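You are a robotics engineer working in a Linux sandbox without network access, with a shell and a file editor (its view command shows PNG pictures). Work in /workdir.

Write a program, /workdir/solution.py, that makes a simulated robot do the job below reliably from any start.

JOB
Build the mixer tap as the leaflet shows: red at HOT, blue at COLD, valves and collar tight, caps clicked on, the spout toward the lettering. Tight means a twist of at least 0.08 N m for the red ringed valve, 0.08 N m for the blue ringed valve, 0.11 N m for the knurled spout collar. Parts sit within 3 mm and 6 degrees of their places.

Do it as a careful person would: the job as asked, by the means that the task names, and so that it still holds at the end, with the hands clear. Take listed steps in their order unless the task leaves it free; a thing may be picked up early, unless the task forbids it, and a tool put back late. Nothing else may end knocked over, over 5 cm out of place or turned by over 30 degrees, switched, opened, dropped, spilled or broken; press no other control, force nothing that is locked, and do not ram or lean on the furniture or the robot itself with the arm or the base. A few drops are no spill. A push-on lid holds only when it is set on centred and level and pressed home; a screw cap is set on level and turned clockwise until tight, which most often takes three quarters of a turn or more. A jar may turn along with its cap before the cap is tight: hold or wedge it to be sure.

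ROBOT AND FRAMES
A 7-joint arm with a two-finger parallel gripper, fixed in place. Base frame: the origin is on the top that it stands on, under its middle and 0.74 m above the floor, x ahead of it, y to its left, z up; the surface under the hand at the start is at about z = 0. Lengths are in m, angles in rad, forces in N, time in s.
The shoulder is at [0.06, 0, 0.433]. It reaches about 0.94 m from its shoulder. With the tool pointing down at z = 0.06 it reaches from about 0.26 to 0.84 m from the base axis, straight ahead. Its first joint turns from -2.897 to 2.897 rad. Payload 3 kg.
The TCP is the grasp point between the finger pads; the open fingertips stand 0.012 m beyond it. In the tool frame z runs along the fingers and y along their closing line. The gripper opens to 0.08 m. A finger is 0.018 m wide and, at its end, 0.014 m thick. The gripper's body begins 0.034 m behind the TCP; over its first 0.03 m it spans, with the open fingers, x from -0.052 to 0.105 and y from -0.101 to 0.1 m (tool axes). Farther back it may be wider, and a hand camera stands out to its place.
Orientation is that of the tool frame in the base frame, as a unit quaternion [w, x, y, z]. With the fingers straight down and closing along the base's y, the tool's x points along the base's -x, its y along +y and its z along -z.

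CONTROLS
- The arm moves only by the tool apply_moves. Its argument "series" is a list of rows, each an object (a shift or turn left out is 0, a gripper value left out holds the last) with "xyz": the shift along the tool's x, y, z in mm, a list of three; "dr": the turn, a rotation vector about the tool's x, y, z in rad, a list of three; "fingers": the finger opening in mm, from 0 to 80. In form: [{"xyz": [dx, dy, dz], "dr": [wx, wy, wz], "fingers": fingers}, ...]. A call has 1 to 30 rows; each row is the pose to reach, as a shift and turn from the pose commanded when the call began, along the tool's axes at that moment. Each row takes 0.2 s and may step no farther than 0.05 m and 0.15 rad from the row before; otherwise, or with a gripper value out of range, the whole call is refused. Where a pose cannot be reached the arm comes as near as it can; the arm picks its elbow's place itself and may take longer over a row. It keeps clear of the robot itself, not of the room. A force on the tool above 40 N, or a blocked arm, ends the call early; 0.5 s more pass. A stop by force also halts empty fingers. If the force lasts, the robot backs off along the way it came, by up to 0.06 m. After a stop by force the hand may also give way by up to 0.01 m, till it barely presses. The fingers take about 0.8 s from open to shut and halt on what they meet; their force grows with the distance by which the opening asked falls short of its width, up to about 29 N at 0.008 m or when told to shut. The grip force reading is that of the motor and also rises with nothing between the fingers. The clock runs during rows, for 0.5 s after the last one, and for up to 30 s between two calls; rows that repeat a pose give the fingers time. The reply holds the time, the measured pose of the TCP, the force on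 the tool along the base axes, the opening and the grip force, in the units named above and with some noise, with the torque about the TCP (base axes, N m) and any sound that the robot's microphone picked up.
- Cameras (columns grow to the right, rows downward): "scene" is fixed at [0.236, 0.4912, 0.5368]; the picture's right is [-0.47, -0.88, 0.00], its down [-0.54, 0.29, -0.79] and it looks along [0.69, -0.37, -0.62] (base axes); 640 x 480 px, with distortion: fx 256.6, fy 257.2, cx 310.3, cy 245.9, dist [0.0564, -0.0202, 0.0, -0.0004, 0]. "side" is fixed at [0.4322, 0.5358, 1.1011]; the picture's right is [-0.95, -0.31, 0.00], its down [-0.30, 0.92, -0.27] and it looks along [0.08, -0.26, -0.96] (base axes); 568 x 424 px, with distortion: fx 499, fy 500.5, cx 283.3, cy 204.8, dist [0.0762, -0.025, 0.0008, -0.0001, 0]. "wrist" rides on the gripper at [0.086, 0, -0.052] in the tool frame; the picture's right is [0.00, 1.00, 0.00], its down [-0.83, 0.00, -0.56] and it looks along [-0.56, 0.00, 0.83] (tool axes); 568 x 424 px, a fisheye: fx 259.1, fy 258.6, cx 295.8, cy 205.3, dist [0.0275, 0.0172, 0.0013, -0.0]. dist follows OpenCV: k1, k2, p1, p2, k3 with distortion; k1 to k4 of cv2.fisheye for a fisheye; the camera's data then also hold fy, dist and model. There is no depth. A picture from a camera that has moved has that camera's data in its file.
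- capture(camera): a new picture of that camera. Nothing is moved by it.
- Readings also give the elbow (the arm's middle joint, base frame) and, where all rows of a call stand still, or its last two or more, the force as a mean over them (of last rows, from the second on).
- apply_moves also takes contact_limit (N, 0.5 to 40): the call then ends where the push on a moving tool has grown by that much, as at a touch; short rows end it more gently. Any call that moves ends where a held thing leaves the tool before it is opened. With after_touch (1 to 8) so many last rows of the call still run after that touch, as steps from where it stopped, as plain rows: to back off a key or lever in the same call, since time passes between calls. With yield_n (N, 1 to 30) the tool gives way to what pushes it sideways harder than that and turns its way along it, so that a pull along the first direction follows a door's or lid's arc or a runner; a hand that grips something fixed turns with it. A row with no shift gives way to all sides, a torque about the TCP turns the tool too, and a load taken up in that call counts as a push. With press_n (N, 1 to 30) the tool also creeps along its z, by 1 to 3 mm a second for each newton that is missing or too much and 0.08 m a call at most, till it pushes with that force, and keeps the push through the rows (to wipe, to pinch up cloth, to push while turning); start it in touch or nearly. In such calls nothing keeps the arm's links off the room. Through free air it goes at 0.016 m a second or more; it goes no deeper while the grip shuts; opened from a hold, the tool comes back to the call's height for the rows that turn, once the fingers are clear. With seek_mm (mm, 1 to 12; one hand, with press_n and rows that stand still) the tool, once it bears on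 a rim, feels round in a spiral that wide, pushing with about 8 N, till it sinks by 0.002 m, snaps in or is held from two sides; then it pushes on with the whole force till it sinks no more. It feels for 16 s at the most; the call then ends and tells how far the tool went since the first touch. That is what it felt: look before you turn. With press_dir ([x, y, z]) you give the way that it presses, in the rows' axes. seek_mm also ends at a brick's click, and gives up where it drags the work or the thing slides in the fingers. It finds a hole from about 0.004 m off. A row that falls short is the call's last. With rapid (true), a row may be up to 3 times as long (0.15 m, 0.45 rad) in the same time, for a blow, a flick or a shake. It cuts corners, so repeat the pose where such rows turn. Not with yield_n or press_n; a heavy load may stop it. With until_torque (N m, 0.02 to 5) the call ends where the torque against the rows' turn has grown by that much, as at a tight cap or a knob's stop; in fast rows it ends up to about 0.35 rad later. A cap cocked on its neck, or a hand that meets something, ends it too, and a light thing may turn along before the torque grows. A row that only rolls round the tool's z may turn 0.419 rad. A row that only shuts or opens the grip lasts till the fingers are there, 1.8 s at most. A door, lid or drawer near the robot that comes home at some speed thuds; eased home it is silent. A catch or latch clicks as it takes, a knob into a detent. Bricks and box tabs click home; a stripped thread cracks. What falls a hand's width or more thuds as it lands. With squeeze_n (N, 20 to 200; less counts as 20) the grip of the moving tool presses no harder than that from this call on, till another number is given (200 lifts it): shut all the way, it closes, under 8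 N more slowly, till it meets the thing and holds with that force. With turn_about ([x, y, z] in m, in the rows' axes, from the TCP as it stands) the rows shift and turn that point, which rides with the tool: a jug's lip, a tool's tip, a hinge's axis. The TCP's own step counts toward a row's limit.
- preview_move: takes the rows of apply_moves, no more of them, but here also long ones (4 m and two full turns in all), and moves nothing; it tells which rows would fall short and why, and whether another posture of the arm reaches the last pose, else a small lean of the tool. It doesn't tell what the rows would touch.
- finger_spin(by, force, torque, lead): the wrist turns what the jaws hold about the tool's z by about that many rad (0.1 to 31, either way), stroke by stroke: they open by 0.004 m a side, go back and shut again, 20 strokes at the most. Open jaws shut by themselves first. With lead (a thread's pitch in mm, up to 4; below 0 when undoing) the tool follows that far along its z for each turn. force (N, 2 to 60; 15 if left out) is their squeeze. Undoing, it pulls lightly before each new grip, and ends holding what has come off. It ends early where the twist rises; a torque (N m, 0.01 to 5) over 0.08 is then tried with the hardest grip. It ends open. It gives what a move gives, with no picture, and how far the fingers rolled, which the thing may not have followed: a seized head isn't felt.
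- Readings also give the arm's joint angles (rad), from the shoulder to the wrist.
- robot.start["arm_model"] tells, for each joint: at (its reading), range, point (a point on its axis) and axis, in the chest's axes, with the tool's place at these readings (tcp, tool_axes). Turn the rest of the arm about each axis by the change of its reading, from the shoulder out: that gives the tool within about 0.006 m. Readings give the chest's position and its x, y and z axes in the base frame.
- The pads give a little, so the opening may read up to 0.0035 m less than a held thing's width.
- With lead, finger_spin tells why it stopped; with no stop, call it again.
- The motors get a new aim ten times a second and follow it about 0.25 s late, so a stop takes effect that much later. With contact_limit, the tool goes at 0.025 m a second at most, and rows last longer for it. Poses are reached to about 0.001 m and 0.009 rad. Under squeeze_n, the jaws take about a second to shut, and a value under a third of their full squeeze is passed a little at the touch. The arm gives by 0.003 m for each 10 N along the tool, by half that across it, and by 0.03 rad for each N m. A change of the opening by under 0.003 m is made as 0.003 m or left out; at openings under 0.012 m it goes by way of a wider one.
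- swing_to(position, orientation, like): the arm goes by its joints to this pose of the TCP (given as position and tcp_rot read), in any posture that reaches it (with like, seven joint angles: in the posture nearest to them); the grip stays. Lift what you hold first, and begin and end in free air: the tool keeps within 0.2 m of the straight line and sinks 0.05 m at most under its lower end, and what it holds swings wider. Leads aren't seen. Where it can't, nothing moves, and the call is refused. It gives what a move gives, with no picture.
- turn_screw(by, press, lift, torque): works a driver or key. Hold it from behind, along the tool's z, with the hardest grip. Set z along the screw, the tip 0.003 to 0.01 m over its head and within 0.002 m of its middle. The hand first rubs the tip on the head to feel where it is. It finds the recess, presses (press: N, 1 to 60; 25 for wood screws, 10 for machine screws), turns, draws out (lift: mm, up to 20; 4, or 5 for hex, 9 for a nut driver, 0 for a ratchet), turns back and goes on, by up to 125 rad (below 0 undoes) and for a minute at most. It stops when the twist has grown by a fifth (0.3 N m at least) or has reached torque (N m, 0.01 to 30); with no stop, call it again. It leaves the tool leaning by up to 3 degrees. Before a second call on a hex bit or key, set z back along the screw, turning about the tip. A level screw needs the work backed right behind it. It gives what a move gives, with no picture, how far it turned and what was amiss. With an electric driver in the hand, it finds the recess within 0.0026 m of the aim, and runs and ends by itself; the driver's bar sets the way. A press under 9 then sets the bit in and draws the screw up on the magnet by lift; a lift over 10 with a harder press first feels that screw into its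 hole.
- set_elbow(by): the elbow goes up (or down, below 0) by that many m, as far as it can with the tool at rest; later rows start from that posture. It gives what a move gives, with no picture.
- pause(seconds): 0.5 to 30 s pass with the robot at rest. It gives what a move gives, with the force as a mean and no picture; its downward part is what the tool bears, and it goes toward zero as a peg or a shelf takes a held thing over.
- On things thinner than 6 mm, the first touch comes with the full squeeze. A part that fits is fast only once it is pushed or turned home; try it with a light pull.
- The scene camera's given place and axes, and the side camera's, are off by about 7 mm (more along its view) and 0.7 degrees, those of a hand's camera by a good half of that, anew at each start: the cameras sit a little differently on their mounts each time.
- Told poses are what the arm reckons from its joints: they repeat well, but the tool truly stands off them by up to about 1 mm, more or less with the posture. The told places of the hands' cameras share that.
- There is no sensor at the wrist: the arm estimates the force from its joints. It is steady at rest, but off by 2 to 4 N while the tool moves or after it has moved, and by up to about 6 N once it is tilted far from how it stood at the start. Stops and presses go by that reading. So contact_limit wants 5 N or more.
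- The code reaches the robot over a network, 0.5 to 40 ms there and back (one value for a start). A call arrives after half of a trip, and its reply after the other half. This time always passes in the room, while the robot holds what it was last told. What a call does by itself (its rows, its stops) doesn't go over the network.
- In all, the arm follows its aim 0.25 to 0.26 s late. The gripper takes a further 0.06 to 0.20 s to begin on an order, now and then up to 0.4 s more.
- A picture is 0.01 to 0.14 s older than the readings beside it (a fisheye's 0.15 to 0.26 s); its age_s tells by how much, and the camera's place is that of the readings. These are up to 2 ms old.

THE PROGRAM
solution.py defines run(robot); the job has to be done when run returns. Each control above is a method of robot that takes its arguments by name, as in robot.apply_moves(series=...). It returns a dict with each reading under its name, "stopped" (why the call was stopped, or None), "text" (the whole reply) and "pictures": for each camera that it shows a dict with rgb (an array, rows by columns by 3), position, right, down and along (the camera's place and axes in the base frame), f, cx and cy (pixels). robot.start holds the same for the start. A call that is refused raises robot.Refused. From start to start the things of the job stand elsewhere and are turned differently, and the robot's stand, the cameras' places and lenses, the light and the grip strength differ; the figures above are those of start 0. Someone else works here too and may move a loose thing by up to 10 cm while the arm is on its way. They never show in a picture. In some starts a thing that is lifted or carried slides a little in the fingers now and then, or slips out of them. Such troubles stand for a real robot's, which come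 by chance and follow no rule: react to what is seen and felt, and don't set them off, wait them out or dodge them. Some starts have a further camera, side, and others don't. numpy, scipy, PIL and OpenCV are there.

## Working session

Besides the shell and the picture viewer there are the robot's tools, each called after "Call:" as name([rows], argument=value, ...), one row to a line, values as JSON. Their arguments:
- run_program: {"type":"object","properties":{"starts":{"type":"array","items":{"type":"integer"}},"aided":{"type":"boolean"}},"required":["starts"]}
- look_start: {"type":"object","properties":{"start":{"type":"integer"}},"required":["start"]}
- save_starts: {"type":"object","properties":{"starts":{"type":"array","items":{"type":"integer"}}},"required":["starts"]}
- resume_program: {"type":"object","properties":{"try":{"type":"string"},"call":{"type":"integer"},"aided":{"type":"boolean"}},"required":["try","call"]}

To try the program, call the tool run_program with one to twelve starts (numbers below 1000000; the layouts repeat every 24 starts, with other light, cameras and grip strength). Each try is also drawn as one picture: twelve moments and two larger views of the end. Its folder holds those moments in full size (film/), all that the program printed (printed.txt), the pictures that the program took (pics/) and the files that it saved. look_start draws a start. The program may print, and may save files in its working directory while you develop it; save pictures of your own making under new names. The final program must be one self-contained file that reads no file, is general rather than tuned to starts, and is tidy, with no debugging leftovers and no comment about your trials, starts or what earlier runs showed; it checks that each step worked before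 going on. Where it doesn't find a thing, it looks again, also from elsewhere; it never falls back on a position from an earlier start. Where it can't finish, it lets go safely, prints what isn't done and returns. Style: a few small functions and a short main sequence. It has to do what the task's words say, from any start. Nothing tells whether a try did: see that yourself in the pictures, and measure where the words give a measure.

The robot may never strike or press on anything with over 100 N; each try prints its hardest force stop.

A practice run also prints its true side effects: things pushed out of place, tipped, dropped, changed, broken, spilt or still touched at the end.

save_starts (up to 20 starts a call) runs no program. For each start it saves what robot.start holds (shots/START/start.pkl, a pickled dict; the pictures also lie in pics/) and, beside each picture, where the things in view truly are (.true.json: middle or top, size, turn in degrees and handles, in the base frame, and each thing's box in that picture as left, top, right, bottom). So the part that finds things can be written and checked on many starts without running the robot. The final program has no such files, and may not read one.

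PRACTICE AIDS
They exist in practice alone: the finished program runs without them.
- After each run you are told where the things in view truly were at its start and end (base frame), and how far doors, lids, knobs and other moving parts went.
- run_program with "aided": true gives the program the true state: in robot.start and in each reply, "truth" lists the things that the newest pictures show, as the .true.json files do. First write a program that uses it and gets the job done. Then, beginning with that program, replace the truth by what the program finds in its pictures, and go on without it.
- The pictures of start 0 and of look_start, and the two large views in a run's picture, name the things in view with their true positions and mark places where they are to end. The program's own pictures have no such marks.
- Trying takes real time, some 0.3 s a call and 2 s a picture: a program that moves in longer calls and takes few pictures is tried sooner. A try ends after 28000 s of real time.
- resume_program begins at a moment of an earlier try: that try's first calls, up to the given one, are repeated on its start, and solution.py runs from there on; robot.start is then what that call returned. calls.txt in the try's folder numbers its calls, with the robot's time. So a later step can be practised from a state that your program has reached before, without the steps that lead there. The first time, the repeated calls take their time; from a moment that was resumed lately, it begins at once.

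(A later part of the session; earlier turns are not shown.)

```bash
cd /workdir/src; cat a_geo.py b_model.py c_arm.py
```

```text
"""Builds the mixer tap. Lengths are in mm and angles in rad; poses are 4x4 matrices."""
import contextlib
import functools
import itertools
from dataclasses import dataclass, field, replace

import cv2
import numpy as np
from numpy.linalg import inv, norm
from scipy.spatial.transform import Rotation


class Trouble(Exception):
    """A step did not go as it should; it may be tried again."""


class Slipped(Trouble):
    """The held thing is gone from the fingers."""


SETBACKS = Trouble, ValueError, cv2.error         # the last two come of pictures that show too little to reckon with


# ---------------------------------------------------------------- poses and solids

UP = np.array([0.0, 0.0, 1.0])


def pose(shift=(0, 0, 0), turn=(0, 0, 0)):
    """Poses from shifts and rotation vectors, one or many."""
    shift, turn = np.broadcast_arrays(np.array(shift, float), np.array(turn, float))
    frame = np.tile(np.eye(4), shift.shape[:-1] + (1, 1))
    frame[..., :3, :3] = Rotation.from_rotvec(np.array(turn).reshape(-1, 3)).as_matrix().reshape(shift.shape + (3,))
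    frame[..., :3, 3] = shift
    return frame


def spin(angle):
    return pose(turn=np.multiply.outer(angle, UP))


def lift(height):
    return pose(np.multiply.outer(height, UP))


def spins(count):
    return spin(np.arange(count) * 2 * np.pi / count)


def turn_of(frame):
    return Rotation.from_matrix(frame[..., :3, :3]).as_rotvec()


def apply(frame, points):
    return points @ np.swapaxes(frame[..., :3, :3], -1, -2) + frame[..., None, :3, 3]


def pointing(origin, z, x=(0.02, 0.01, 1)):
    """The pose at origin with its z along z and its x as near to x as can be."""
    z = np.array(z) / norm(z)
    y = np.cross(z, x) / norm(np.cross(z, x))
    return np.vstack([np.column_stack([np.cross(y, z), y, z, origin]), [0, 0, 0, 1]])


def grid(*axes):
    return np.array(list(itertools.product(*axes)), float)


def box(x0, x1, y0, y1, z0, z1):
    """A solid is a list of pieces: (pose of the middle, half sizes, round about z)."""
    low, high = np.array([x0, y0, z0], float), np.array([x1, y1, z1], float)
    return [(pose((low + high) / 2), abs(high - low) / 2, False)]


def rod(start, end, radius):
    start, end = np.array(start, float), np.array(end, float)
    return [(pointing((start + end) / 2, end - start), np.array([radius, radius, norm(end - start) / 2]), True)]


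def drum(radius, z0, z1, x=0, y=0):
    return rod((x, y, z0), (x, y, z1), radius)


def moved(frame, solid):
    return [(frame @ middle, half, is_round) for middle, half, is_round in solid]


def distance(solid, points, far=40.0):
    """Signed distance of points from a solid, cut off at far."""
    flat = points.reshape(-1, 3).T.astype(np.float32)
    least = np.full(flat.shape[1], far, np.float32)
    for middle, half, is_round in solid:
        reach = abs(middle[:3, :3]) @ half + far
        near = np.flatnonzero(flat[2] < middle[2, 3] + reach[2])
        for axis in (0, 1):
            near = near[abs(flat[axis, near] - np.float32(middle[axis, 3])) < reach[axis]]
        local = middle[:3, :3].T @ (flat[:, near] - middle[:3, 3:])
        out = abs(local) - half[:, None]
        if is_round:
            out = np.array([np.hypot(local[0], local[1]) - half[0], out[2]])
        least[near] = np.minimum(least[near], norm(np.maximum(out, 0), axis=0) + np.minimum(out.max(0), 0))
    return least.reshape(points.shape[:-1])


def hidden(solid, points, eye):
    """Which points a solid hides from an eye."""
    covered = np.zeros(len(points), bool)
    low, high = np.minimum(points.min(0), eye), np.maximum(points.max(0), eye)
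    for middle, half, is_round in solid:
        if (abs(np.clip(middle[:3, 3], low, high) - middle[:3, 3]) > abs(middle[:3, :3]) @ half).any():
            continue
        start = (points - middle[:3, 3]) @ middle[:3, :3]
        step = (eye - points) @ middle[:3, :3] + 1e-9
        size = half - 0.3
        enter, leave = np.sort([(-size - start) / step, (size - start) / step], axis=0)
        if is_round:
            run = (step[:, :2] ** 2).sum(1)
            mid = -(start * step)[:, :2].sum(1) / run
            chord = np.sqrt(np.maximum(mid ** 2 - ((start[:, :2] ** 2).sum(1) - size[0] ** 2) / run, 0))
            enter[:, 0], leave[:, 0] = mid - chord, mid + chord
        covered |= np.maximum(enter.max(1), 0) < np.minimum(leave.min(1), 1)
    return covered


def skin(solid, spacing):
    """Points spread over a solid's surface."""
    points = []
    for middle, half, is_round in solid:
        cube = grid(*[np.linspace(-1, 1, int(np.ceil(2 * size / spacing)) + 1) for size in half])
        cube = cube[abs(cube).max(1) > 0.999]
        if is_round:
            cube[:, :2] *= (abs(cube[:, :2]).max(1) / (norm(cube[:, :2], axis=1) + 1e-9))[:, None]
        points.append(apply(middle, cube * half))
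    return np.vstack(points)


def circle(radius, height, x=0, y=0):
    """Lines are drawn as marks: a point and a second one just beside it along the line."""
    angle = np.linspace(0, 2 * np.pi, int(10 + 2 * radius), endpoint=False)[:, None] + [0, 0.01]
    return np.stack([x + radius * np.cos(angle), y + radius * np.sin(angle), height + 0 * angle], axis=-1)


def stroke(start, end, spacing=2.5):
    count = int(norm(np.subtract(end, start)) / spacing) + 1
    share = (np.arange(count)[:, None] + [0.5, 0.55]) / count
    return np.array(start) + share[..., None] * np.subtract(end, start)


def rectangle(x0, x1, y0, y1, height):
    corners = [(x0, y0, height), (x1, y0, height), (x1, y1, height), (x0, y1, height)]
    return np.vstack([stroke(corners[k - 1], corners[k], 6) for k in range(4)])


def flanks(r0, z0, r1, z1, eye):
    """The two lines in which an eye sees the sides of a cone about z end."""
    grazing = (r0 + (r1 - r0) * (eye[2] - z0) / (z1 - z0)) / (np.hypot(*eye[:2]) + 1e-9)
    if abs(grazing) >= 1:
        return np.empty((0, 2, 3))
    angles = np.arctan2(eye[1], eye[0]) + np.array([-1, 1]) * np.arccos(grazing)
    return np.vstack([stroke((r0 * c, r0 * s, z0), (r1 * c, r1 * s, z1)) for c, s in zip(np.cos(angles), np.sin(angles))])


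# ---------------------------------------------------------------- what the things are like

# The hand, in the tool frame. A finger is given from the face of its pad.
FINGER = box(-9, 9, 0, 14, -8, 12) + box(-10, 10, 2, 21, -18, -8) + box(-10.5, 10.5, 4, 26, -34, -18)
PALM = (box(-21, 21, -101, 101, -46, -34) + box(-32, 32, -102, 102, -105, -46) + box(-52, -30, -16, 16, -84, -44)
        + box(-36, 36, -94, -45, -150, -105) + box(-8, 8, 45, 100, -122, -105))
CAMERA_CASE = box(69, 106, -17, 17, -86, -47) + box(30, 70, -12, 12, -105, -70)
CAMERA = pointing((86, 0, -52), (-0.5618, 0, 0.8272), (0, 1, 0))

# The robot's own foot, plate, column and pole, in the base frame.
STAND = (drum(120, 0, 72) + box(-201, 151, -131, 221, 72, 101) + drum(90, 100, 520, x=60)
         + drum(40, 100, 900, x=-170, y=180))

# The tap's frame: origin on the table under the middle port, x from HOT to COLD, y away from the lettering.
PLATE_TOP, RACK_TOP, PORT_TOP, NECK_TOP = 28.0, 36.0, 74.0, 78.6
HOT, COLD = -90.0, 90.0
DOTS = np.array([(-114, -48, PLATE_TOP), (66, -48, PLATE_TOP)])
RACK_HOLES = np.array([(-40, 135, 16), (30, 135, 16)])
SPOUT_HOLE, SPOUT_SEAT = (160, 135, 6), (0, 0, 65)
FIXTURE = (box(-160, 160, -70, 70, 0, PLATE_TOP) + box(-115, 115, -23, 23, PLATE_TOP, 50)
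           + drum(20, 50, PORT_TOP, HOT) + drum(20, 50, PORT_TOP, COLD) + drum(16, 50, NECK_TOP)
           + box(-70, 190, 110, 160, 0, RACK_TOP) + box(-182, 182, -11, 11, 0, 4) + box(-92, 212, 124, 146, 0, 4))
FIXTURE_LINES = np.vstack([rectangle(-160, 160, -70, 70, PLATE_TOP), rectangle(-70, 190, 110, 160, RACK_TOP),
                           circle(12.8, NECK_TOP), circle(16, NECK_TOP)]
                          + [circle(11, z, x, y) for x, y, z in DOTS]
                          + [circle(9.5, RACK_TOP, x, y) for x, y, _ in RACK_HOLES]
                          + [circle(radius, PORT_TOP, x) for radius in (10.6, 20) for x in (HOT, COLD)])
WALL = box(-900, 900, 440, 600, 0, 1200)

# The leaflet's frame: origin under the middle of its front edge, y backward.
LEAFLET_LEAN = pose(turn=(-0.468, 0, 0))
LEAFLET = moved(LEAFLET_LEAN, box(-212, 212, 0, 30, 0, 300)) + box(-212, 212, 100, 195, 0, 190)

GREEN, PLAIN, RED, BLUE, BRASS = range(5)


@dataclass(eq=False)
class Grasp:
    tool: np.ndarray              # the tool's pose in the part's frame
    width: float
    cost: float = 0.0


def leaning(degrees):
    """The hand pointing down a part's axis, but leaning by so much toward its camera."""
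    return pose(turn=(0, np.radians(degrees), 0)) @ pose(turn=(np.pi, 0, 0))


def from_above(tips, width, cost=0.0, frame=np.eye(4)):
    """Grasps across an upright part, with the fingertips at a height over its foot."""
    return [Grasp(frame @ lift(tips + 12 * np.cos(np.radians(lean)) + 9 * abs(np.sin(np.radians(lean)))) @ leaning(lean),
                  width, cost + (lean / 25) ** 2) for lean in (0, -10, 10, -18, 18, -25, 25, -32, 32, -40, -48)]


def turning_holds(width, *heights):
    """Grasps for a round part that has tumbled; the slanting ones let it be given a quarter turn to another rest."""
    return [Grasp(lift(height) @ leaning(lean) @ pose((side, 0, -back)), width, abs(side) / 5 + back / 8)
            for height in heights for lean in (36, 40, 45, -58, -62, 90, -90, 126, 130, 135, -148, -152, 180)
            for side in (0, -4, 4) for back in (3, 6, 8.5)]


@dataclass(eq=False)
class Kind:
    """A kind of part, in its own frame: origin in the middle of its foot, z up its axis."""
    name: str
    profile: list                 # out over the foot, up and in over the top: (radius, height, paint up to here)
    grasps: list                  # those with which it can be fitted
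    holds: list = field(default_factory=list)     # further ones that only serve to move it
    tubes: list = field(default_factory=list)
    symmetry: int = 24
    chrome: bool = False
    tilts: tuple = (0, 90, 180)   # in degrees, at which it may rest on a level top, the handiest first

    def __post_init__(self):
        self.bands = [(*a[:2], *b) for a, b in zip(self.profile, self.profile[1:])]
        self.solid = sum((drum(min(r0, r1), z0, z1) for r0, z0, r1, z1, _ in self.bands if z1 > z0 + 1), self.tubes)
        self.points = skin(self.solid, 7)
        self.height = self.points[:, 2].max()
        slopes = np.array([np.arctan2(z1 - z0, r1 - r0) for r0, z0, r1, z1, _ in self.bands])
        creases = np.concatenate([[True], abs(np.diff(slopes)) > 0.5, [True]])
        self.rings = np.vstack([circle(r, z) for (r, z, _), crease in zip(self.profile, creases) if crease and r > 0])
        patches = [(circle((r0 + r1) / 2, (z0 + z1) / 2)[::2, 0], slope, paint)
                   for (r0, z0, r1, z1, paint), slope in zip(self.bands, slopes) if paint is not None]
        self.dabs = np.vstack([points for points, _, _ in patches])
        self.normals = np.vstack([points * [1, 1, 0] / np.hypot(*points[0, :2]) * np.sin(slope) - UP * np.cos(slope)
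                                  for points, slope, _ in patches])
        self.paints = np.concatenate([[paint] * len(points) for points, _, paint in patches])

    def resting(self, tilt):
        """The part's pose when it touches a level top at a tilt, with its middle over the origin and its x upward."""
        place = pose(turn=(0, -np.radians(tilt), 0)) @ lift(-self.height / 2)
        return lift(-apply(place, self.points)[:, 2].min()) @ place

    def lines(self, eye):
        """The marks of the edges that the part may show to an eye."""
        marks = [self.rings] + [flanks(r0, z0, r1, z1, eye) for r0, z0, r1, z1, _ in self.bands if z1 > z0 + 0.4]
        for middle, (radius, _, half), _ in self.tubes:
            marks.append(apply(middle, flanks(radius, -half, radius, half, apply(inv(middle), eye[None])[0])))
        return np.vstack(marks)


def valve_kind(name, paint):
    profile = [(7.2, 0, None), (8.7, 2, None), (8.7, 6, paint), (9, 6, None), (9, 20, BRASS), (11.3, 20, None),
               (11.3, 33.5, BRASS), (8.3, 33.5, BRASS), (8.3, 38.2, paint), (4, 38.2, paint), (4, 54, BRASS),
               (3.7, 68.8, BRASS), (0, 68.8, None)]
    slanting = [Grasp(pose((5.8 * np.sign(lean), 0, 31)) @ leaning(lean), 24, (lean / 60) ** 2)
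                for lean in (42, 48, 55, 65, 78, 90, -55, -65, -78, -90)]
    ends = [Grasp(pose((up, side, 34.5)) @ leaning(90) @ spin(turn + skew), 69, 1 + abs(side) / 4 + up / 10 + 10 * abs(skew))
            for up in (4.2, 6) for side in (0, -3.5, 3.5, -7, 7) for turn in (np.pi / 2, -np.pi / 2) for skew in (0, -0.15, 0.15)]
    sides = [Grasp(pose((3.5 + abs(lean) / 15, 0, height)) @ leaning(90 + lean) @ spin(turn + skew), width,
                   cost + (lean / 30) ** 2 + 8 * abs(skew))
             for height, width, cost in ((27, 24, 0), (10, 18, 1.5), (3, 18, 3), (50, 8, 2.5), (60, 8, 3))
             for lean in (0, -20, 20, -38, 38) for turn in (0, np.pi) for skew in (0, -0.2, 0.2)]
    shoulders = [Grasp(pose((16.8, side, 19.1)) @ leaning(90) @ spin(turn), 38.2, 3.5 + abs(side) / 4)
                 for side in (0, -3.5, 3.5) for turn in (np.pi / 2, -np.pi / 2)]
    pinches = [Grasp(lift(height) @ leaning(90 + lean) @ spin(turn) @ lift(depth - 12), width, 6.5 - depth / 2)
               for height, width, leans in [(6, 18, (15, 30))] + [(height, 8, (-15, -30, -45)) for height in (48, 54, 60, 65)]
               for lean in leans for turn in (0, np.pi) for depth in (2.8, 5)]
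    return Kind(name, profile, from_above(24, 24) + slanting, ends + sides + shoulders + pinches, tilts=(90, 0))


def cap_kind(name, paint):
    return Kind(name, [(4.3, 0, None), (10.5, 0, paint), (10.5, 11.5, paint), (6, 13.5, paint), (0, 14, paint)],
                from_above(2.3, 21) + from_above(4.5, 21, 0.5), turning_holds(21, 6, 8))


SPOUT_PATH = [(0, 0, 42)] + [(55 + 55 * np.cos(a), 0, 136 + 55 * np.sin(a)) for a in np.linspace(np.pi, 0, 13)] + [(110, 0, 124)]


def spout_kind():
    profile = [(8.3, 0, None), (9.8, 2, None), (9.8, 30, BRASS), (13.3, 30, None), (13.3, 35, None), (12.2, 41, None), (10.5, 42, None)]
    arch = [from_above(177, 22, frame=pose((38, 0, 0), turn * UP)) for turn in (np.pi, 0)]
    riser = [Grasp(lift(height) @ spin(side + roll) @ pose((5.5, 0, 0)) @ leaning(lean), 22, 3 + abs(height - 125) / 8 + 3 * abs(roll))
             for height in (125, 117, 133) for side in (np.pi / 2, -np.pi / 2) for roll in (0, -0.3, 0.3) for lean in (56, 66, 78, 90)]
    return Kind("spout", profile, arch[0] + riser, arch[0] + arch[1], symmetry=1,
                tubes=sum((rod(a, b, 10.5) for a, b in zip(SPOUT_PATH, SPOUT_PATH[1:])), drum(12, 106, 124, 110)))


def handle_kind():
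    arm = rod((12.5, 0, 9), (21, 0, 9), 3.3) + rod((21.5, 0, 9), (27.2, 0, 9), 5.2)
    diagonal = spin(np.pi / 4)
    return Kind("handle", [(12.5, 0, None), (12.5, 18, None), (5.7, 18, PLAIN)],
                from_above(2.5, 29, 0, diagonal) + from_above(5, 29, 0.5, diagonal) + from_above(4, 57, 2),
< truncated lines 306-380 >
...       solid += moved(self.leaflet, LEAFLET)
        return solid

    def solid(self, *without):
        return sum((thing.solid for thing in self.things if thing not in without), self.furniture())

    def loose(self, kind):
        return [thing for thing in self.things if thing.kind is kind and not thing.fitted]

    def forget(self, kind):
        self.things = [thing for thing in self.things if thing not in self.loose(kind)]


# ---------------------------------------------------------------- the arm

FINGER_POINTS, PALM_POINTS = skin(FINGER, 7), skin(PALM + CAMERA_CASE, 15)
# The wrist and the forearm as balls: on the tool's axis (z, radius), and from the wrist joint on
# (share of the way to the elbow, offset along that joint's axis, radius).
WRIST_BALLS = np.array([(-135, 50), (-185, 58), (-240, 60)])
FOREARM_BALLS = np.array([(0, 0, 66), (0, 85, 58), (0.25, 75, 52), (0.5, 30, 62), (0.75, 0, 65)])


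def finger_points(opening):
    """Points on both fingers, for one opening or many."""
    one = FINGER_POINTS + np.multiply.outer(opening, [0, 0.5, 0])[..., None, :]
    return np.concatenate([one, one * [1, -1, 1]], axis=-2)


def gap(solid, points):
    """Least distance of each set of points from a solid and from the table."""
    return np.minimum(distance(solid, points, 22), points[..., 2]).min(-1)


def tightness(gaps, wanted):
    """The cost of keeping less of a gap than is wanted."""
    return np.where(gaps > 0.4, 4 * np.maximum(1 - gaps / wanted, 0) ** 2, np.inf)


class Arm:
    """The robot's moves, with a model of its joints to tell what it can reach."""

    def __init__(self, robot):
        self.robot = robot
        model = robot.start["arm_model"]
        chest = pose(1000 * np.array(robot.start["chest position"]))
        chest[:3, :3] = np.transpose(robot.start["chest axes"])
        self.zero = np.array(model["at"])
        self.points = apply(chest, 1000 * np.array(model["point"]))
        self.axes = np.array(model["axis"]) @ chest[:3, :3].T
        self.rest = chest @ pointing(1000 * np.array(model["tcp"]), model["tool_axes"][2], model["tool_axes"][0])
        self.low, self.high = np.array(model["range"]).T
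        self.low[3], self.high[5] = 0.6, 2.3
        self.mid_roll = (self.low[6] + self.high[6]) / 2
        self.held = self.grasp = self.held_width = None
        self.heard = ""
        self.note(robot.start)

    def note(self, reply):
        """Take in a reply's readings, and notice when a held thing is gone."""
        w, x, y, z = reply["tcp_rot"]
        self.tool = pose(1000 * np.array(reply["position"]), Rotation.from_quat([x, y, z, w]).as_rotvec())
        self.joints = np.array(reply["joint angles"])
        self.width = 1000 * reply["width"]
        self.pressing = norm(reply["contact_force"]) > 13
        self.heard += reply.get("heard") or ""
        if self.held and (self.width < self.held_width - 6 or "left the tool" in (reply["stopped"] or "")):
            lost, self.held = self.held, None
            raise Slipped(f"the {lost.kind.name} slipped out of the fingers")
        return reply

    def do(self, control, **arguments):
        try:
            return self.note(getattr(self.robot, control)(**arguments))
        except self.robot.Refused as refusal:
            raise Trouble(f"the robot refused a move ({refusal})") from refusal

    @property
    def load(self):
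        """The pose of the held thing."""
        return self.tool @ inv(self.grasp)

    def chain(self, joints):
        """The tool's poses, and a point and the direction of each axis, for many postures."""
        frame, points, axes = np.tile(np.eye(4), (len(joints), 1, 1)), [], []
        for point, axis, angle in zip(self.points, self.axes, (joints - self.zero).T):
            points.append(frame[:, :3, :3] @ point + frame[:, :3, 3])
            axes.append(frame[:, :3, :3] @ axis)
            step = pose(turn=np.outer(angle, axis))
            step[:, :3, 3] = point - step[:, :3, :3] @ point
            frame = frame @ step
        return frame @ self.rest, np.stack(points, 1), np.stack(axes, 1)

    def postures(self, goals, seed=None):
        """Elbow-up postures for many tool poses, and how strained each is (infinite if out of reach)."""
        joints = np.tile([0, 0.4, 0, 1.8, 0, 0.9, 0] if seed is None else seed, (len(goals), 1))
        if seed is None:
            wrist = goals[:, :3, 3] - 200 * goals[:, :3, 2] - self.points[0]
            joints[:, 0] = np.arctan2(wrist[:, 1], wrist[:, 0])
            tools = self.chain(joints)[0]
            roll = inv(tools) @ goals
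            joints[:, 6] = np.arctan2(roll[:, 1, 0] - roll[:, 0, 1], roll[:, 0, 0] + roll[:, 1, 1])
        for round_ in range(24):
            tools, points, axes = self.chain(joints)
            error = np.hstack([(goals - tools)[:, :3, 3] / 300, turn_of(goals @ inv(tools))])
            jacobian = np.concatenate([np.cross(axes, tools[:, None, :3, 3] - points) / 300, axes], axis=2)
            relax = np.array([0, 0, 1, 0, 0.6, 0, 0]) * (0.05 * 0.6 ** max(round_ - 8, 0) if seed is None else 0)
            stiffness = jacobian @ jacobian.transpose(0, 2, 1) + np.diag(relax + 0.004)
            step = np.linalg.solve(stiffness, jacobian @ error[..., None] - (relax * joints)[..., None])[..., 0]
            joints += step / np.maximum(abs(step).max(1, keepdims=True) / 0.4, 1)
            joints[:, :6] = np.clip(joints[:, :6], self.low[:6], self.high[:6])
        joints[:, 6] = (joints[:, 6] - self.mid_roll + np.pi) % (2 * np.pi) - np.pi + self.mid_roll
        margin = np.minimum(joints - self.low, self.high - joints)
        strain = (np.maximum(1 - margin / 0.35, 0) ** 2).sum(1) * 3 + 0.3 * (joints[:, [2, 4]] ** 2).sum(1)
        return joints, np.where((norm(error, axis=1) < 0.004) & (margin.min(1) > 0.06), strain, np.inf)

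    def body_gap(self, solid, tools, joints):
        """How far the palm, wrist and forearm keep from a solid, at tool poses near those of some postures."""
        posed, points, axes = self.chain(joints)
        forearm = points[:, 4:5] + FOREARM_BALLS[:, :2] @ np.stack([points[:, 3] - points[:, 4], axes[:, 5]], axis=1)
        balls = np.concatenate([apply(tools, np.outer(WRIST_BALLS[:, 0], UP)), forearm + (tools - posed)[:, None, :3, 3]], axis=1)
        links = (np.minimum(distance(solid, balls, 100), balls[..., 2]) - [*WRIST_BALLS[:, 1], *FOREARM_BALLS[:, 2]]).min(1)
        return np.minimum(links, gap(solid, apply(tools, PALM_POINTS)))

    def costs(self, solid, tools, opening):
        """How awkward it is to stand at each of some tool poses (infinite where it can't be done)."""
        costs = tightness(distance(solid, apply(tools, finger_points(opening)), 6).min(1), 6)
        free = np.isfinite(costs)
        free[free] = gap(solid, apply(tools[free], PALM_POINTS[::4])) > 0.4
        costs[~free] = np.inf
        if free.any():
            joints, strain = self.postures(tools[free])
            costs[free] += strain + tightness(self.body_gap(solid, tools[free], joints), 12) + 0.05 * abs(joints - self.joints).max(1)
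        return costs

    def follow(self, goals, **options):
        """Move through tool poses that lie close together; the reply of the last call."""
        for first in range(0, len(goals), 30):
            steps = inv(self.tool) @ goals[first:first + 30]
            rows = [{"xyz": step[:3, 3].tolist(), "dr": turn_of(step).tolist()} for step in steps]
            reply = self.do("apply_moves", series=rows, **options)
            if any(word in (reply["stopped"] or "") for word in ("passed its limit", "blocked")):
                raise Trouble("the hand met something")
            if reply["stopped"] or norm((self.tool - goals[first:first + 30][-1])[:3, 3]) > 8:
                break
        return reply

    def line(self, goal, stride=30, **options):
        """Move straight to a tool pose."""
        step = inv(self.tool) @ goal
        count = int(max(norm(step[:3, 3]) / stride, norm(turn_of(step)) / 0.12)) + 1
        share = np.arange(1, count + 1)[:, None] / count
        return self.follow(self.tool @ pose(share * step[:3, 3], share * turn_of(step)), **options)

    def settle(self, goal, point=(0, 0, 0), within=0.4):
        """Correct the tool's pose till a point that rides with it is where it should be."""
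        for _ in range(8):
            if norm(apply(self.tool - goal, np.array([point]))[0, :2]) < within and self.is_at(goal, 1, 0.015):
                break
            if self.line(goal, contact_limit=12)["stopped"] or self.pressing:
                break

    def lower(self, depth, stride=30):
        """Go down by a depth or till something bears the hand; a first touch may be a false one."""
        goal = lift(-depth) @ self.tool
        for _ in range(2):
            if not self.line(goal, stride, contact_limit=6)["stopped"] or self.tool[2, 3] < goal[2, 3] + 3:
                break

    def is_at(self, goal, shift=6, turn=0.06):
        step = inv(self.tool) @ goal
        return norm(step[:3, 3]) < shift and norm(turn_of(step)) < turn

    def wait(self, seconds=0.5):
        return self.do("pause", seconds=seconds)

    def fingers(self, opening):
        return self.do("apply_moves", series=[{"fingers": float(np.clip(opening, 0, 80))}] * 2)

    def clearance(self, solid, knots):
        """The postures along a way, how far body and fingers keep off a solid, and how much of that is to spare."""
        points = finger_points(self.width)
        if self.held:
            points = np.vstack([points, apply(inv(self.grasp), self.held.kind.points)])
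        knots = np.clip(knots, self.low - 0.2, self.high)
        path = np.vstack([np.linspace(a, b, int(abs(b - a).max() / 0.02) + 2) for a, b in zip(knots, knots[1:])])
        tools = self.chain(path)[0]
        gaps = np.column_stack([self.body_gap(solid, tools, path), gap(solid, apply(tools, points))])
        wanted = 20
        for end in (0, -1):
            away = norm((tools - tools[end])[:, :3, 3], axis=1, keepdims=True)
            wanted = np.minimum(wanted, gaps[end] - 1.5 + 0.1 * away + np.clip(-gaps[end], 0, away / 2))
        return path, gaps, (gaps - wanted).min()

    def way_up(self, solid, tool, joints, height):
        """Postures that lead from a tool pose up to a height: straight, backward or by a step aside."""
        options = []
        for shift in [np.zeros(3), -70 * tool[:3, 2], *apply(spins(8), np.array([[60.0, 0, 0]]))[:, 0]]:
            out = pose(shift) @ tool
            knots = [joints, *self.postures(np.array([out, lift(max(height - out[2, 3], 0)) @ out]), joints)[0]]
            options.append((self.clearance(solid, knots)[2], knots))
            if options[-1][0] >= 0:
                break
        return max(options, key=lambda option: option[0])[1]

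    def route(self, solid, goal):
        """The postures along the lowest way to a goal that keeps clear of a solid."""
        end, options = self.postures(goal[None])[0][0], []
        for rise in (0, 35, 70, 110, 160, 220, 290):
            height = min(self.tool[2, 3], goal[2, 3]) + rise
            knots = self.way_up(solid, self.tool, self.joints, height) + self.way_up(solid, goal, end, height)[::-1]
            path, gaps, spare = self.clearance(solid, knots)
            if (gaps > gaps[[0, -1]].min(0, initial=5) - 2).all():
                options.append((spare, path))
                if spare >= 0:
                    break
        if not options:
            raise Trouble("there is no free way for the hand")
        return max(options, key=lambda option: option[0])[1]

    def pass_through(self, postures, goal):
        """Move the tool along the way that it takes in some postures, and on to a goal."""
        tools = self.chain(postures)[0]
        steps = inv(tools[:-1]) @ tools[1:]
        effort = np.cumsum(np.maximum(norm(steps[:, :3, 3], axis=1) / 24, norm(turn_of(steps), axis=1) / 0.1))
        self.follow(np.concatenate([tools[1:][np.diff(effort.astype(int), prepend=0) > 0], [goal]]))

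    def travel(self, solid, goal, opening=None):
        """Move through free air to a tool pose; the fingers narrow to an opening before that, or widen to it after."""
        if opening is not None and opening < self.width - 1:
            self.fingers(opening)
        for attempt in range(3):
            if attempt or abs(self.joints[2]) > 1.5:
                self.unwind(solid)
            self.pass_through(self.route(solid, goal), goal)
            if self.is_at(goal):
                if opening is not None and abs(opening - self.width) > 1:
                    self.fingers(opening)
                return self.raise_elbow()
            print("DBG travel short", attempt, np.round(inv(self.tool) @ goal, 2)[:3, 3], np.round(self.joints, 2))
        raise Trouble("the arm did not get where it was sent")

    def raise_elbow(self):
        """Bring the elbow up to where the planned postures have it, if it has wandered off."""
        now, planned = self.chain(np.array([self.joints, self.postures(self.tool[None])[0][0]]))[1][:, 3]
        if planned[2] > now[2] + 15 and norm(planned - now) > 90:
            self.do("set_elbow", by=(planned[2] - now[2]) / 1000)
            print("DBG elbow", round(norm(planned - now)), round(norm(planned - self.chain(self.joints[None])[1][0, 3])))

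    def ease_wrist(self):
        """Roll the hand halfway back to the middle of its range."""
        self.line(self.tool @ spin((self.mid_roll - self.joints[6]) / 2))

    def unwind(self, solid):
        """Rise well clear of everything and take a relaxed posture there."""
        print("DBG unwind", np.round(self.joints, 2))
        hang = max(self.tool[2, 3] - apply(self.load, self.held.kind.points)[:, 2].min(), 0) if self.held else 0
        for _ in range(3):
            way = self.clearance(solid, self.way_up(solid, self.tool, self.joints, 340 + hang))[0]
            self.pass_through(way, self.chain(way[-1:])[0][0])
            if self.tool[2, 3] > 300 + hang:
                break
            self.do("set_elbow", by=0.2)
            self.line(self.tool @ spin(0.4 * np.sign(self.mid_roll - self.joints[6])))
        else:
            raise Trouble("the arm cannot rise from where it is")
        joints = np.array([np.arctan2(*(self.tool[:3, 3] - self.points[0])[1::-1]), 0, 0, 2.3, 0, np.pi - 2.3, self.mid_roll])
        home = lift(hang) @ self.chain(joints[None])[0][0]
        x, y, z, w = Rotation.from_matrix(home[:3, :3]).as_quat()
        for _ in range(2):
            with contextlib.suppress(self.robot.Refused):
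                return self.note(self.robot.swing_to(position=(home[:3, 3] / 1000).tolist(), orientation=[w, x, y, z],
                                                     like=joints.tolist()))
            print("DBG swing refused", np.round(self.joints, 2))
            self.line(home)
            self.do("set_elbow", by=0.2)
```

```bash
cd /workdir/src; cat d_plan.py
```

```text
# ---------------------------------------------------------------- choosing grasps

@dataclass
class Reach:
    """A way for the hand to get at a part or at its place."""
    cost: float = np.inf
    grasp: Grasp = None
    tool: np.ndarray = None
    hover: np.ndarray = None
    opening: float = 0.0


def best_reach(arm, solid, thing, grasps, rise=55.0, straight=False, turns=None, then=lambda grasp: 0.0):
    """The best way to get at a thing among all else that is solid, with one of some grasps.

    The hand comes from straight above or, unless straight is set, along its fingers.
    What a grasp will cost later on is told by then(grasp).
    """
    parts = thing.pose @ spins(turns or thing.kind.symmetry)
    tools = np.array([parts @ grasp.tool for grasp in grasps]).reshape(-1, 4, 4)
    owners = np.repeat(grasps, len(parts))
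    kept = np.flatnonzero(apply(tools, PALM_POINTS[::3])[..., 2].min(1) > 2)
    shut = apply(tools[kept], finger_points(np.array([grasp.width for grasp in owners[kept]])))
    kept = kept[(shut[..., 2].min(1) > 1.5) & (distance(solid, shut, 1).min(1) > -0.5)]
    best = Reach()
    if not len(kept):
        return best
    joints, costs = arm.postures(tools[kept])
    costs += 0.12 * abs(joints - arm.joints).max(1) + [grasp.cost for grasp in owners[kept]]
    floors = costs + tightness(arm.body_gap(solid + thing.solid, tools[kept], joints), 12)
    then = functools.lru_cache(None)(then)
    for index in np.argsort(floors):
        if floors[index] >= best.cost:
            break
        tool, grasp = tools[kept[index]], owners[kept[index]]
        for way in [UP] if straight or tool[2, 2] < -0.99 else [UP, -tool[:3, 2]]:
            path = pose(np.outer([0, 0.1, 0.25, 0.45, 0.7, 1], rise * way))
            openings = np.minimum(grasp.width + np.array([16, 9, 5]), 80)
            fingers = distance(solid, apply((path @ tool)[:, None], finger_points(openings)), 6).min((0, 2))
            tight = tightness(fingers, 6) + [0, 0.7, 1.5]
            if floors[index] + tight.min() < best.cost:
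                body = arm.body_gap(solid + thing.solid, path @ tool, np.tile(joints[index], (6, 1))).min()
                load = distance(solid, apply(path, thing.points), 1).min(1)
                cost = costs[index] + tight.min() + tightness(body, 12)
                if (straight or load.min() > min(load[0], 0) - 2.5) and cost < best.cost and cost + then(grasp) < best.cost:
                    best = Reach(cost + then(grasp), grasp, tool, path[-1] @ tool, openings[tight.argmin()])
    return best


def landing(kind, grasp):
    """How best to set a held part on the table: the cost, the rest that it falls into and its pose when let go."""
    back = -grasp.tool[:3, 2]
    facing = spin(-np.arctan2(back[1], back[0]))
    hand = apply(facing @ grasp.tool, np.vstack([finger_points(grasp.width), PALM_POINTS]))
    options = [(np.inf, None, None)]
    for (rank, tilt), error in itertools.product(enumerate(kind.tilts), (0, -4, 4, -8, 8, -12, 12)):
        place = kind.resting(tilt + error)
        drop = max(3 - apply(place, hand)[:, 2].min(), 0)
        if drop < 4:
            options.append((20 * rank + abs(error) / 4 + drop, kind.resting(tilt) @ facing, lift(drop) @ place @ facing))
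    return min(options, key=lambda option: option[0])


def fingertip_reaches(arm, solid, top):
    """The easiest tool poses that set the shut fingertips on a point, with their costs."""
    roll, pitch, x, y = grid(np.radians((0, -10, 10, -20, 20, -30, 30)), np.radians(np.arange(-42, 43, 7)), (0, -4, 4), (0, -9, 9)).T
    lowest = np.column_stack([9 * np.sign(pitch) + x, 14 * np.sign(roll) + y, 12 + 0 * x])
    tips = pose(turn=np.column_stack([roll, pitch, 0 * roll])) @ leaning(0) @ pose(-lowest)
    extra = 4 * (roll ** 2 + pitch ** 2) + 0.4 * (roll != 0) + 0.4 * (pitch != 0) + abs(x) / 5 + abs(y) / 15
    sound = (roll == 0) | (x == 0) & (y == 0)
    tools, extra = (pose(top) @ spins(24)[:, None] @ tips[sound]).reshape(-1, 4, 4), np.tile(extra[sound], 24)
    costs = extra + arm.costs(solid, tools, 0)
    tools, extra, costs = (values[np.argsort(costs)[:200]] for values in (tools, extra, costs))
    costs = np.maximum(costs, extra + arm.costs(solid, lift(40) @ tools, 0))
    order = np.argsort(costs)[:min(np.isfinite(costs).sum(), 50)]
    return tools[order], extra[order], costs[order]


def best_slide(arm, solid, thing, then):
    """The best way to slide a thing out of a corner under the fingertips: a reach, and the slide itself.

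    What it will cost to grip the thing afterward is told by then(thing).
    """
    top = apply(thing.pose, (27 if thing.kind in VALVES else thing.kind.height / 2) * UP[None])[0]
    top[2] = thing.points[:, 2].max() - 0.8 * (thing.kind in VALVES)
    moves = grid(np.arange(16) * np.pi / 8, (0, 12, 25, 45, 70, 100), (0, -0.2, 0.2, -0.4, 0.4) if thing.lies else (0,))
    heading, length, twist = moves[(moves[:, 1] > 0) | (moves[:, 0] == 0)].T
    shifts = np.column_stack([np.cos(heading), np.sin(heading), 0 * heading]) * length[:, None]
    shares = np.linspace(0, 1, 10)[:, None, None]
    paths = pose(top + shares * shifts, shares * np.outer(twist, UP)) @ pose(-top)
    gaps = distance(solid, apply(paths, thing.points), 3).min(-1)
    around = apply(paths[-1], np.vstack([thing.points[::9], top + np.outer([40, 70, 100], UP).repeat(8, axis=0)]))
    gains = np.sqrt(np.maximum(distance(solid, around, 110), 0)).mean(1)
    gains -= gains[0] + length / 400 + abs(twist) / 10
    rolling = norm(np.cross(shifts, thing.pose[:3, 2]), axis=1) / 25 * (thing.kind in VALVES)    # a hexagon may tip up and jam
    free = np.flatnonzero((gaps.min(0) > min(gaps[0, 0], 1) - 1) & (length + abs(twist) > 0))
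    tools, extra, at_start = fingertip_reaches(arm, solid, top)
    options = []
    for index in sorted(free, key=lambda index: rolling[index] / 3 - gains[index])[:80 * bool(len(tools))]:
        costs = np.max([at_start] + [extra + arm.costs(solid, step @ tools, 0) for step in paths[3::3, index]], axis=0)
        if np.isfinite(costs.min()):
            after = min(then(Thing(thing.kind, paths[-1, index] @ thing.pose)), 20 if gains[index] > 0.1 else np.inf)
            tool = tools[costs.argmin()]
            options.append((Reach(costs.min() + after + rolling[index] + 0.1 * len(options), None, tool, lift(40) @ tool), paths[-1, index]))
            if min(reach.cost for reach, _ in options) < 4 + len(options) / 2:
                break
    return min(options, key=lambda option: option[0].cost, default=(Reach(), None))


def view_from(arm, world, point, range_, avoid=(), subject=None, heading=None, slant=0.0):
    """Put the hand's camera where it sees a point from above, from a side other than those to avoid."""
    solid = world.solid()
    yaw, lean, aside, far = grid(np.arange(16) * np.pi / 8, (-0.5, -0.25, 0, 0.25), (0.1, 0.35, 0.6), (1, 1.4, 1.9)).T
    offsets = np.column_stack([np.sin(aside), 0 * aside, np.cos(aside)]) * (range_ * far)[:, None]
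    hands = pose(offsets, np.outer(lean, (0, 1, 0))) @ pose(turn=(np.pi, 0, 0)) @ pose(-CAMERA[:3, 3])
    tools = pose(point) @ spin(yaw) @ hands
    eyes = (tools @ CAMERA)[:, :3, 3]
    joints, strain = arm.postures(tools)
    cost = strain + 0.3 * abs(joints - arm.joints).max(1) + 3 * lean ** 2 + (2 + 20 * slant) * (aside - slant) ** 2 + 4 * (far - 1)
    cost += np.where(aside + lean > 0.7, np.inf, 0)
    if heading is not None:
        cost += 4 * (1 - np.cos(yaw - heading))
    for eye in avoid:
        cost += 8 * np.maximum(1 - norm(eyes - eye, axis=1) / (0.7 * range_), 0)
    best = np.inf, None
    marks = point[None] if subject is None else apply(subject.pose, subject.kind.points[::5])
    others = world.solid(subject)
    for index in np.argsort(cost):
        if cost[index] >= best[0]:
            break
        tool = tools[index:index + 1]
        if min(arm.body_gap(solid, tool, joints[index:index + 1])[0], gap(solid, apply(tool, finger_points(80)))[0]) > 15:
            total = cost[index] + 12 * hidden(others, marks + 2 * UP, eyes[index]).mean()
            best = min(best, (total, tool[0]), key=lambda option: option[0])
    if best[1] is None:
        raise Trouble("no place to look from")
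    arm.travel(solid, best[1], opening=80)
```

```bash
cd /workdir/src; sed -n 140,232p b_model.py
```

```text
def handle_kind():
    arm = rod((12.5, 0, 9), (21, 0, 9), 3.3) + rod((21.5, 0, 9), (27.2, 0, 9), 5.2)
    diagonal = spin(np.pi / 4)
    return Kind("handle", [(12.5, 0, None), (12.5, 18, None), (5.7, 18, PLAIN)],
                from_above(2.5, 29, 0, diagonal) + from_above(5, 29, 0.5, diagonal) + from_above(4, 57, 2),
                tubes=sum((moved(quarter, arm) for quarter in spins(4)), []), symmetry=4, chrome=True, tilts=(0,))


RED_VALVE, BLUE_VALVE = VALVES = valve_kind("red valve", RED), valve_kind("blue valve", BLUE)
RED_CAP, BLUE_CAP = CAPS = cap_kind("red cap", RED), cap_kind("blue cap", BLUE)
HANDLE, SPOUT = handle_kind(), spout_kind()
SHROUD = Kind("shroud", [(14, 0, None), (20, 0, PLAIN), (20, 20, PLAIN), (18.3, 22.4, None), (15.5, 23.8, None), (4.5, 24, PLAIN)],
              from_above(4.5, 40), turning_holds(40, 9, 13), chrome=True)
BUSH = Kind("bush", [(10.3, 0, None), (12.2, 0, PLAIN), (12.2, 40, PLAIN), (10.3, 40, PLAIN)],
            from_above(31.5, 25), turning_holds(25, 22, 30), tilts=(0, 90))
COLLAR = Kind("collar", [(17.5, 0, None), (21, 0, PLAIN), (21, 23, PLAIN), (17, 27, PLAIN), (11.5, 27, PLAIN)],
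              from_above(10, 42), turning_holds(42, 10, 15), chrome=True)
PAINTED = {RED: (RED_VALVE, RED_CAP), BLUE: (BLUE_VALVE, BLUE_CAP), PLAIN: (SHROUD, HANDLE, COLLAR, BUSH)}
PAIRS = SHROUD, HANDLE
SPOUT_SAG = lift(20) @ pose(turn=(0, 0.07, 0)) @ lift(-20)        # it leans by its weight, within the play of its seat


@dataclass(eq=False)
class Thing:
    kind: Kind
    pose: np.ndarray
    fitted: bool = False
    score: float = 0.0            # how well it matched the pictures
    marks: int = 100              # how many of its edges' marks they showed

    @property
    def merit(self):
        """What counts among rival readings: one that explains more is better, and chrome never matches as well."""
        return self.score * (self.marks / 100) ** 0.1 * (1.1 if self.kind.chrome else 1)

    @property
    def lies(self):
        return abs(self.pose[2, 2]) < 0.97

    @property
    def upright(self):
        return self.pose[2, 2] > 0.97

    @property
    def rank(self):
        """Which of its kind's rests it is in."""
        return np.argmin(abs(np.cos(np.radians(self.kind.tilts)) - self.pose[2, 2]))

    @property
    def solid(self):
        return moved(self.pose, self.kind.solid)

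    @property
    def points(self):
        return apply(self.pose, self.kind.points)

    @property
    def middle(self):
        return self.points.mean(0)


def shifted(kind, old, new):
    """How far a part has moved, its turn about its axis aside."""
    return norm(apply(old - new, np.outer([0, kind.height], UP)), axis=1).max()


class World:
    """What is known of the room."""

    def __init__(self):
        self.tap = self.leaflet = None
        self.things = []
        self.upset = set()        # the kinds of part that may have tumbled

    def furniture(self):
        solid = list(STAND)
        if self.tap is not None:
            solid += moved(self.tap, FIXTURE + WALL)
        if self.leaflet is not None:
            solid += moved(self.leaflet, LEAFLET)
        return solid

    def solid(self, *without):
        return sum((thing.solid for thing in self.things if thing not in without), self.furniture())

    def loose(self, kind):
        return [thing for thing in self.things if thing.kind is kind and not thing.fitted]

    def forget(self, kind):
        self.things = [thing for thing in self.things if thing not in self.loose(kind)]
```

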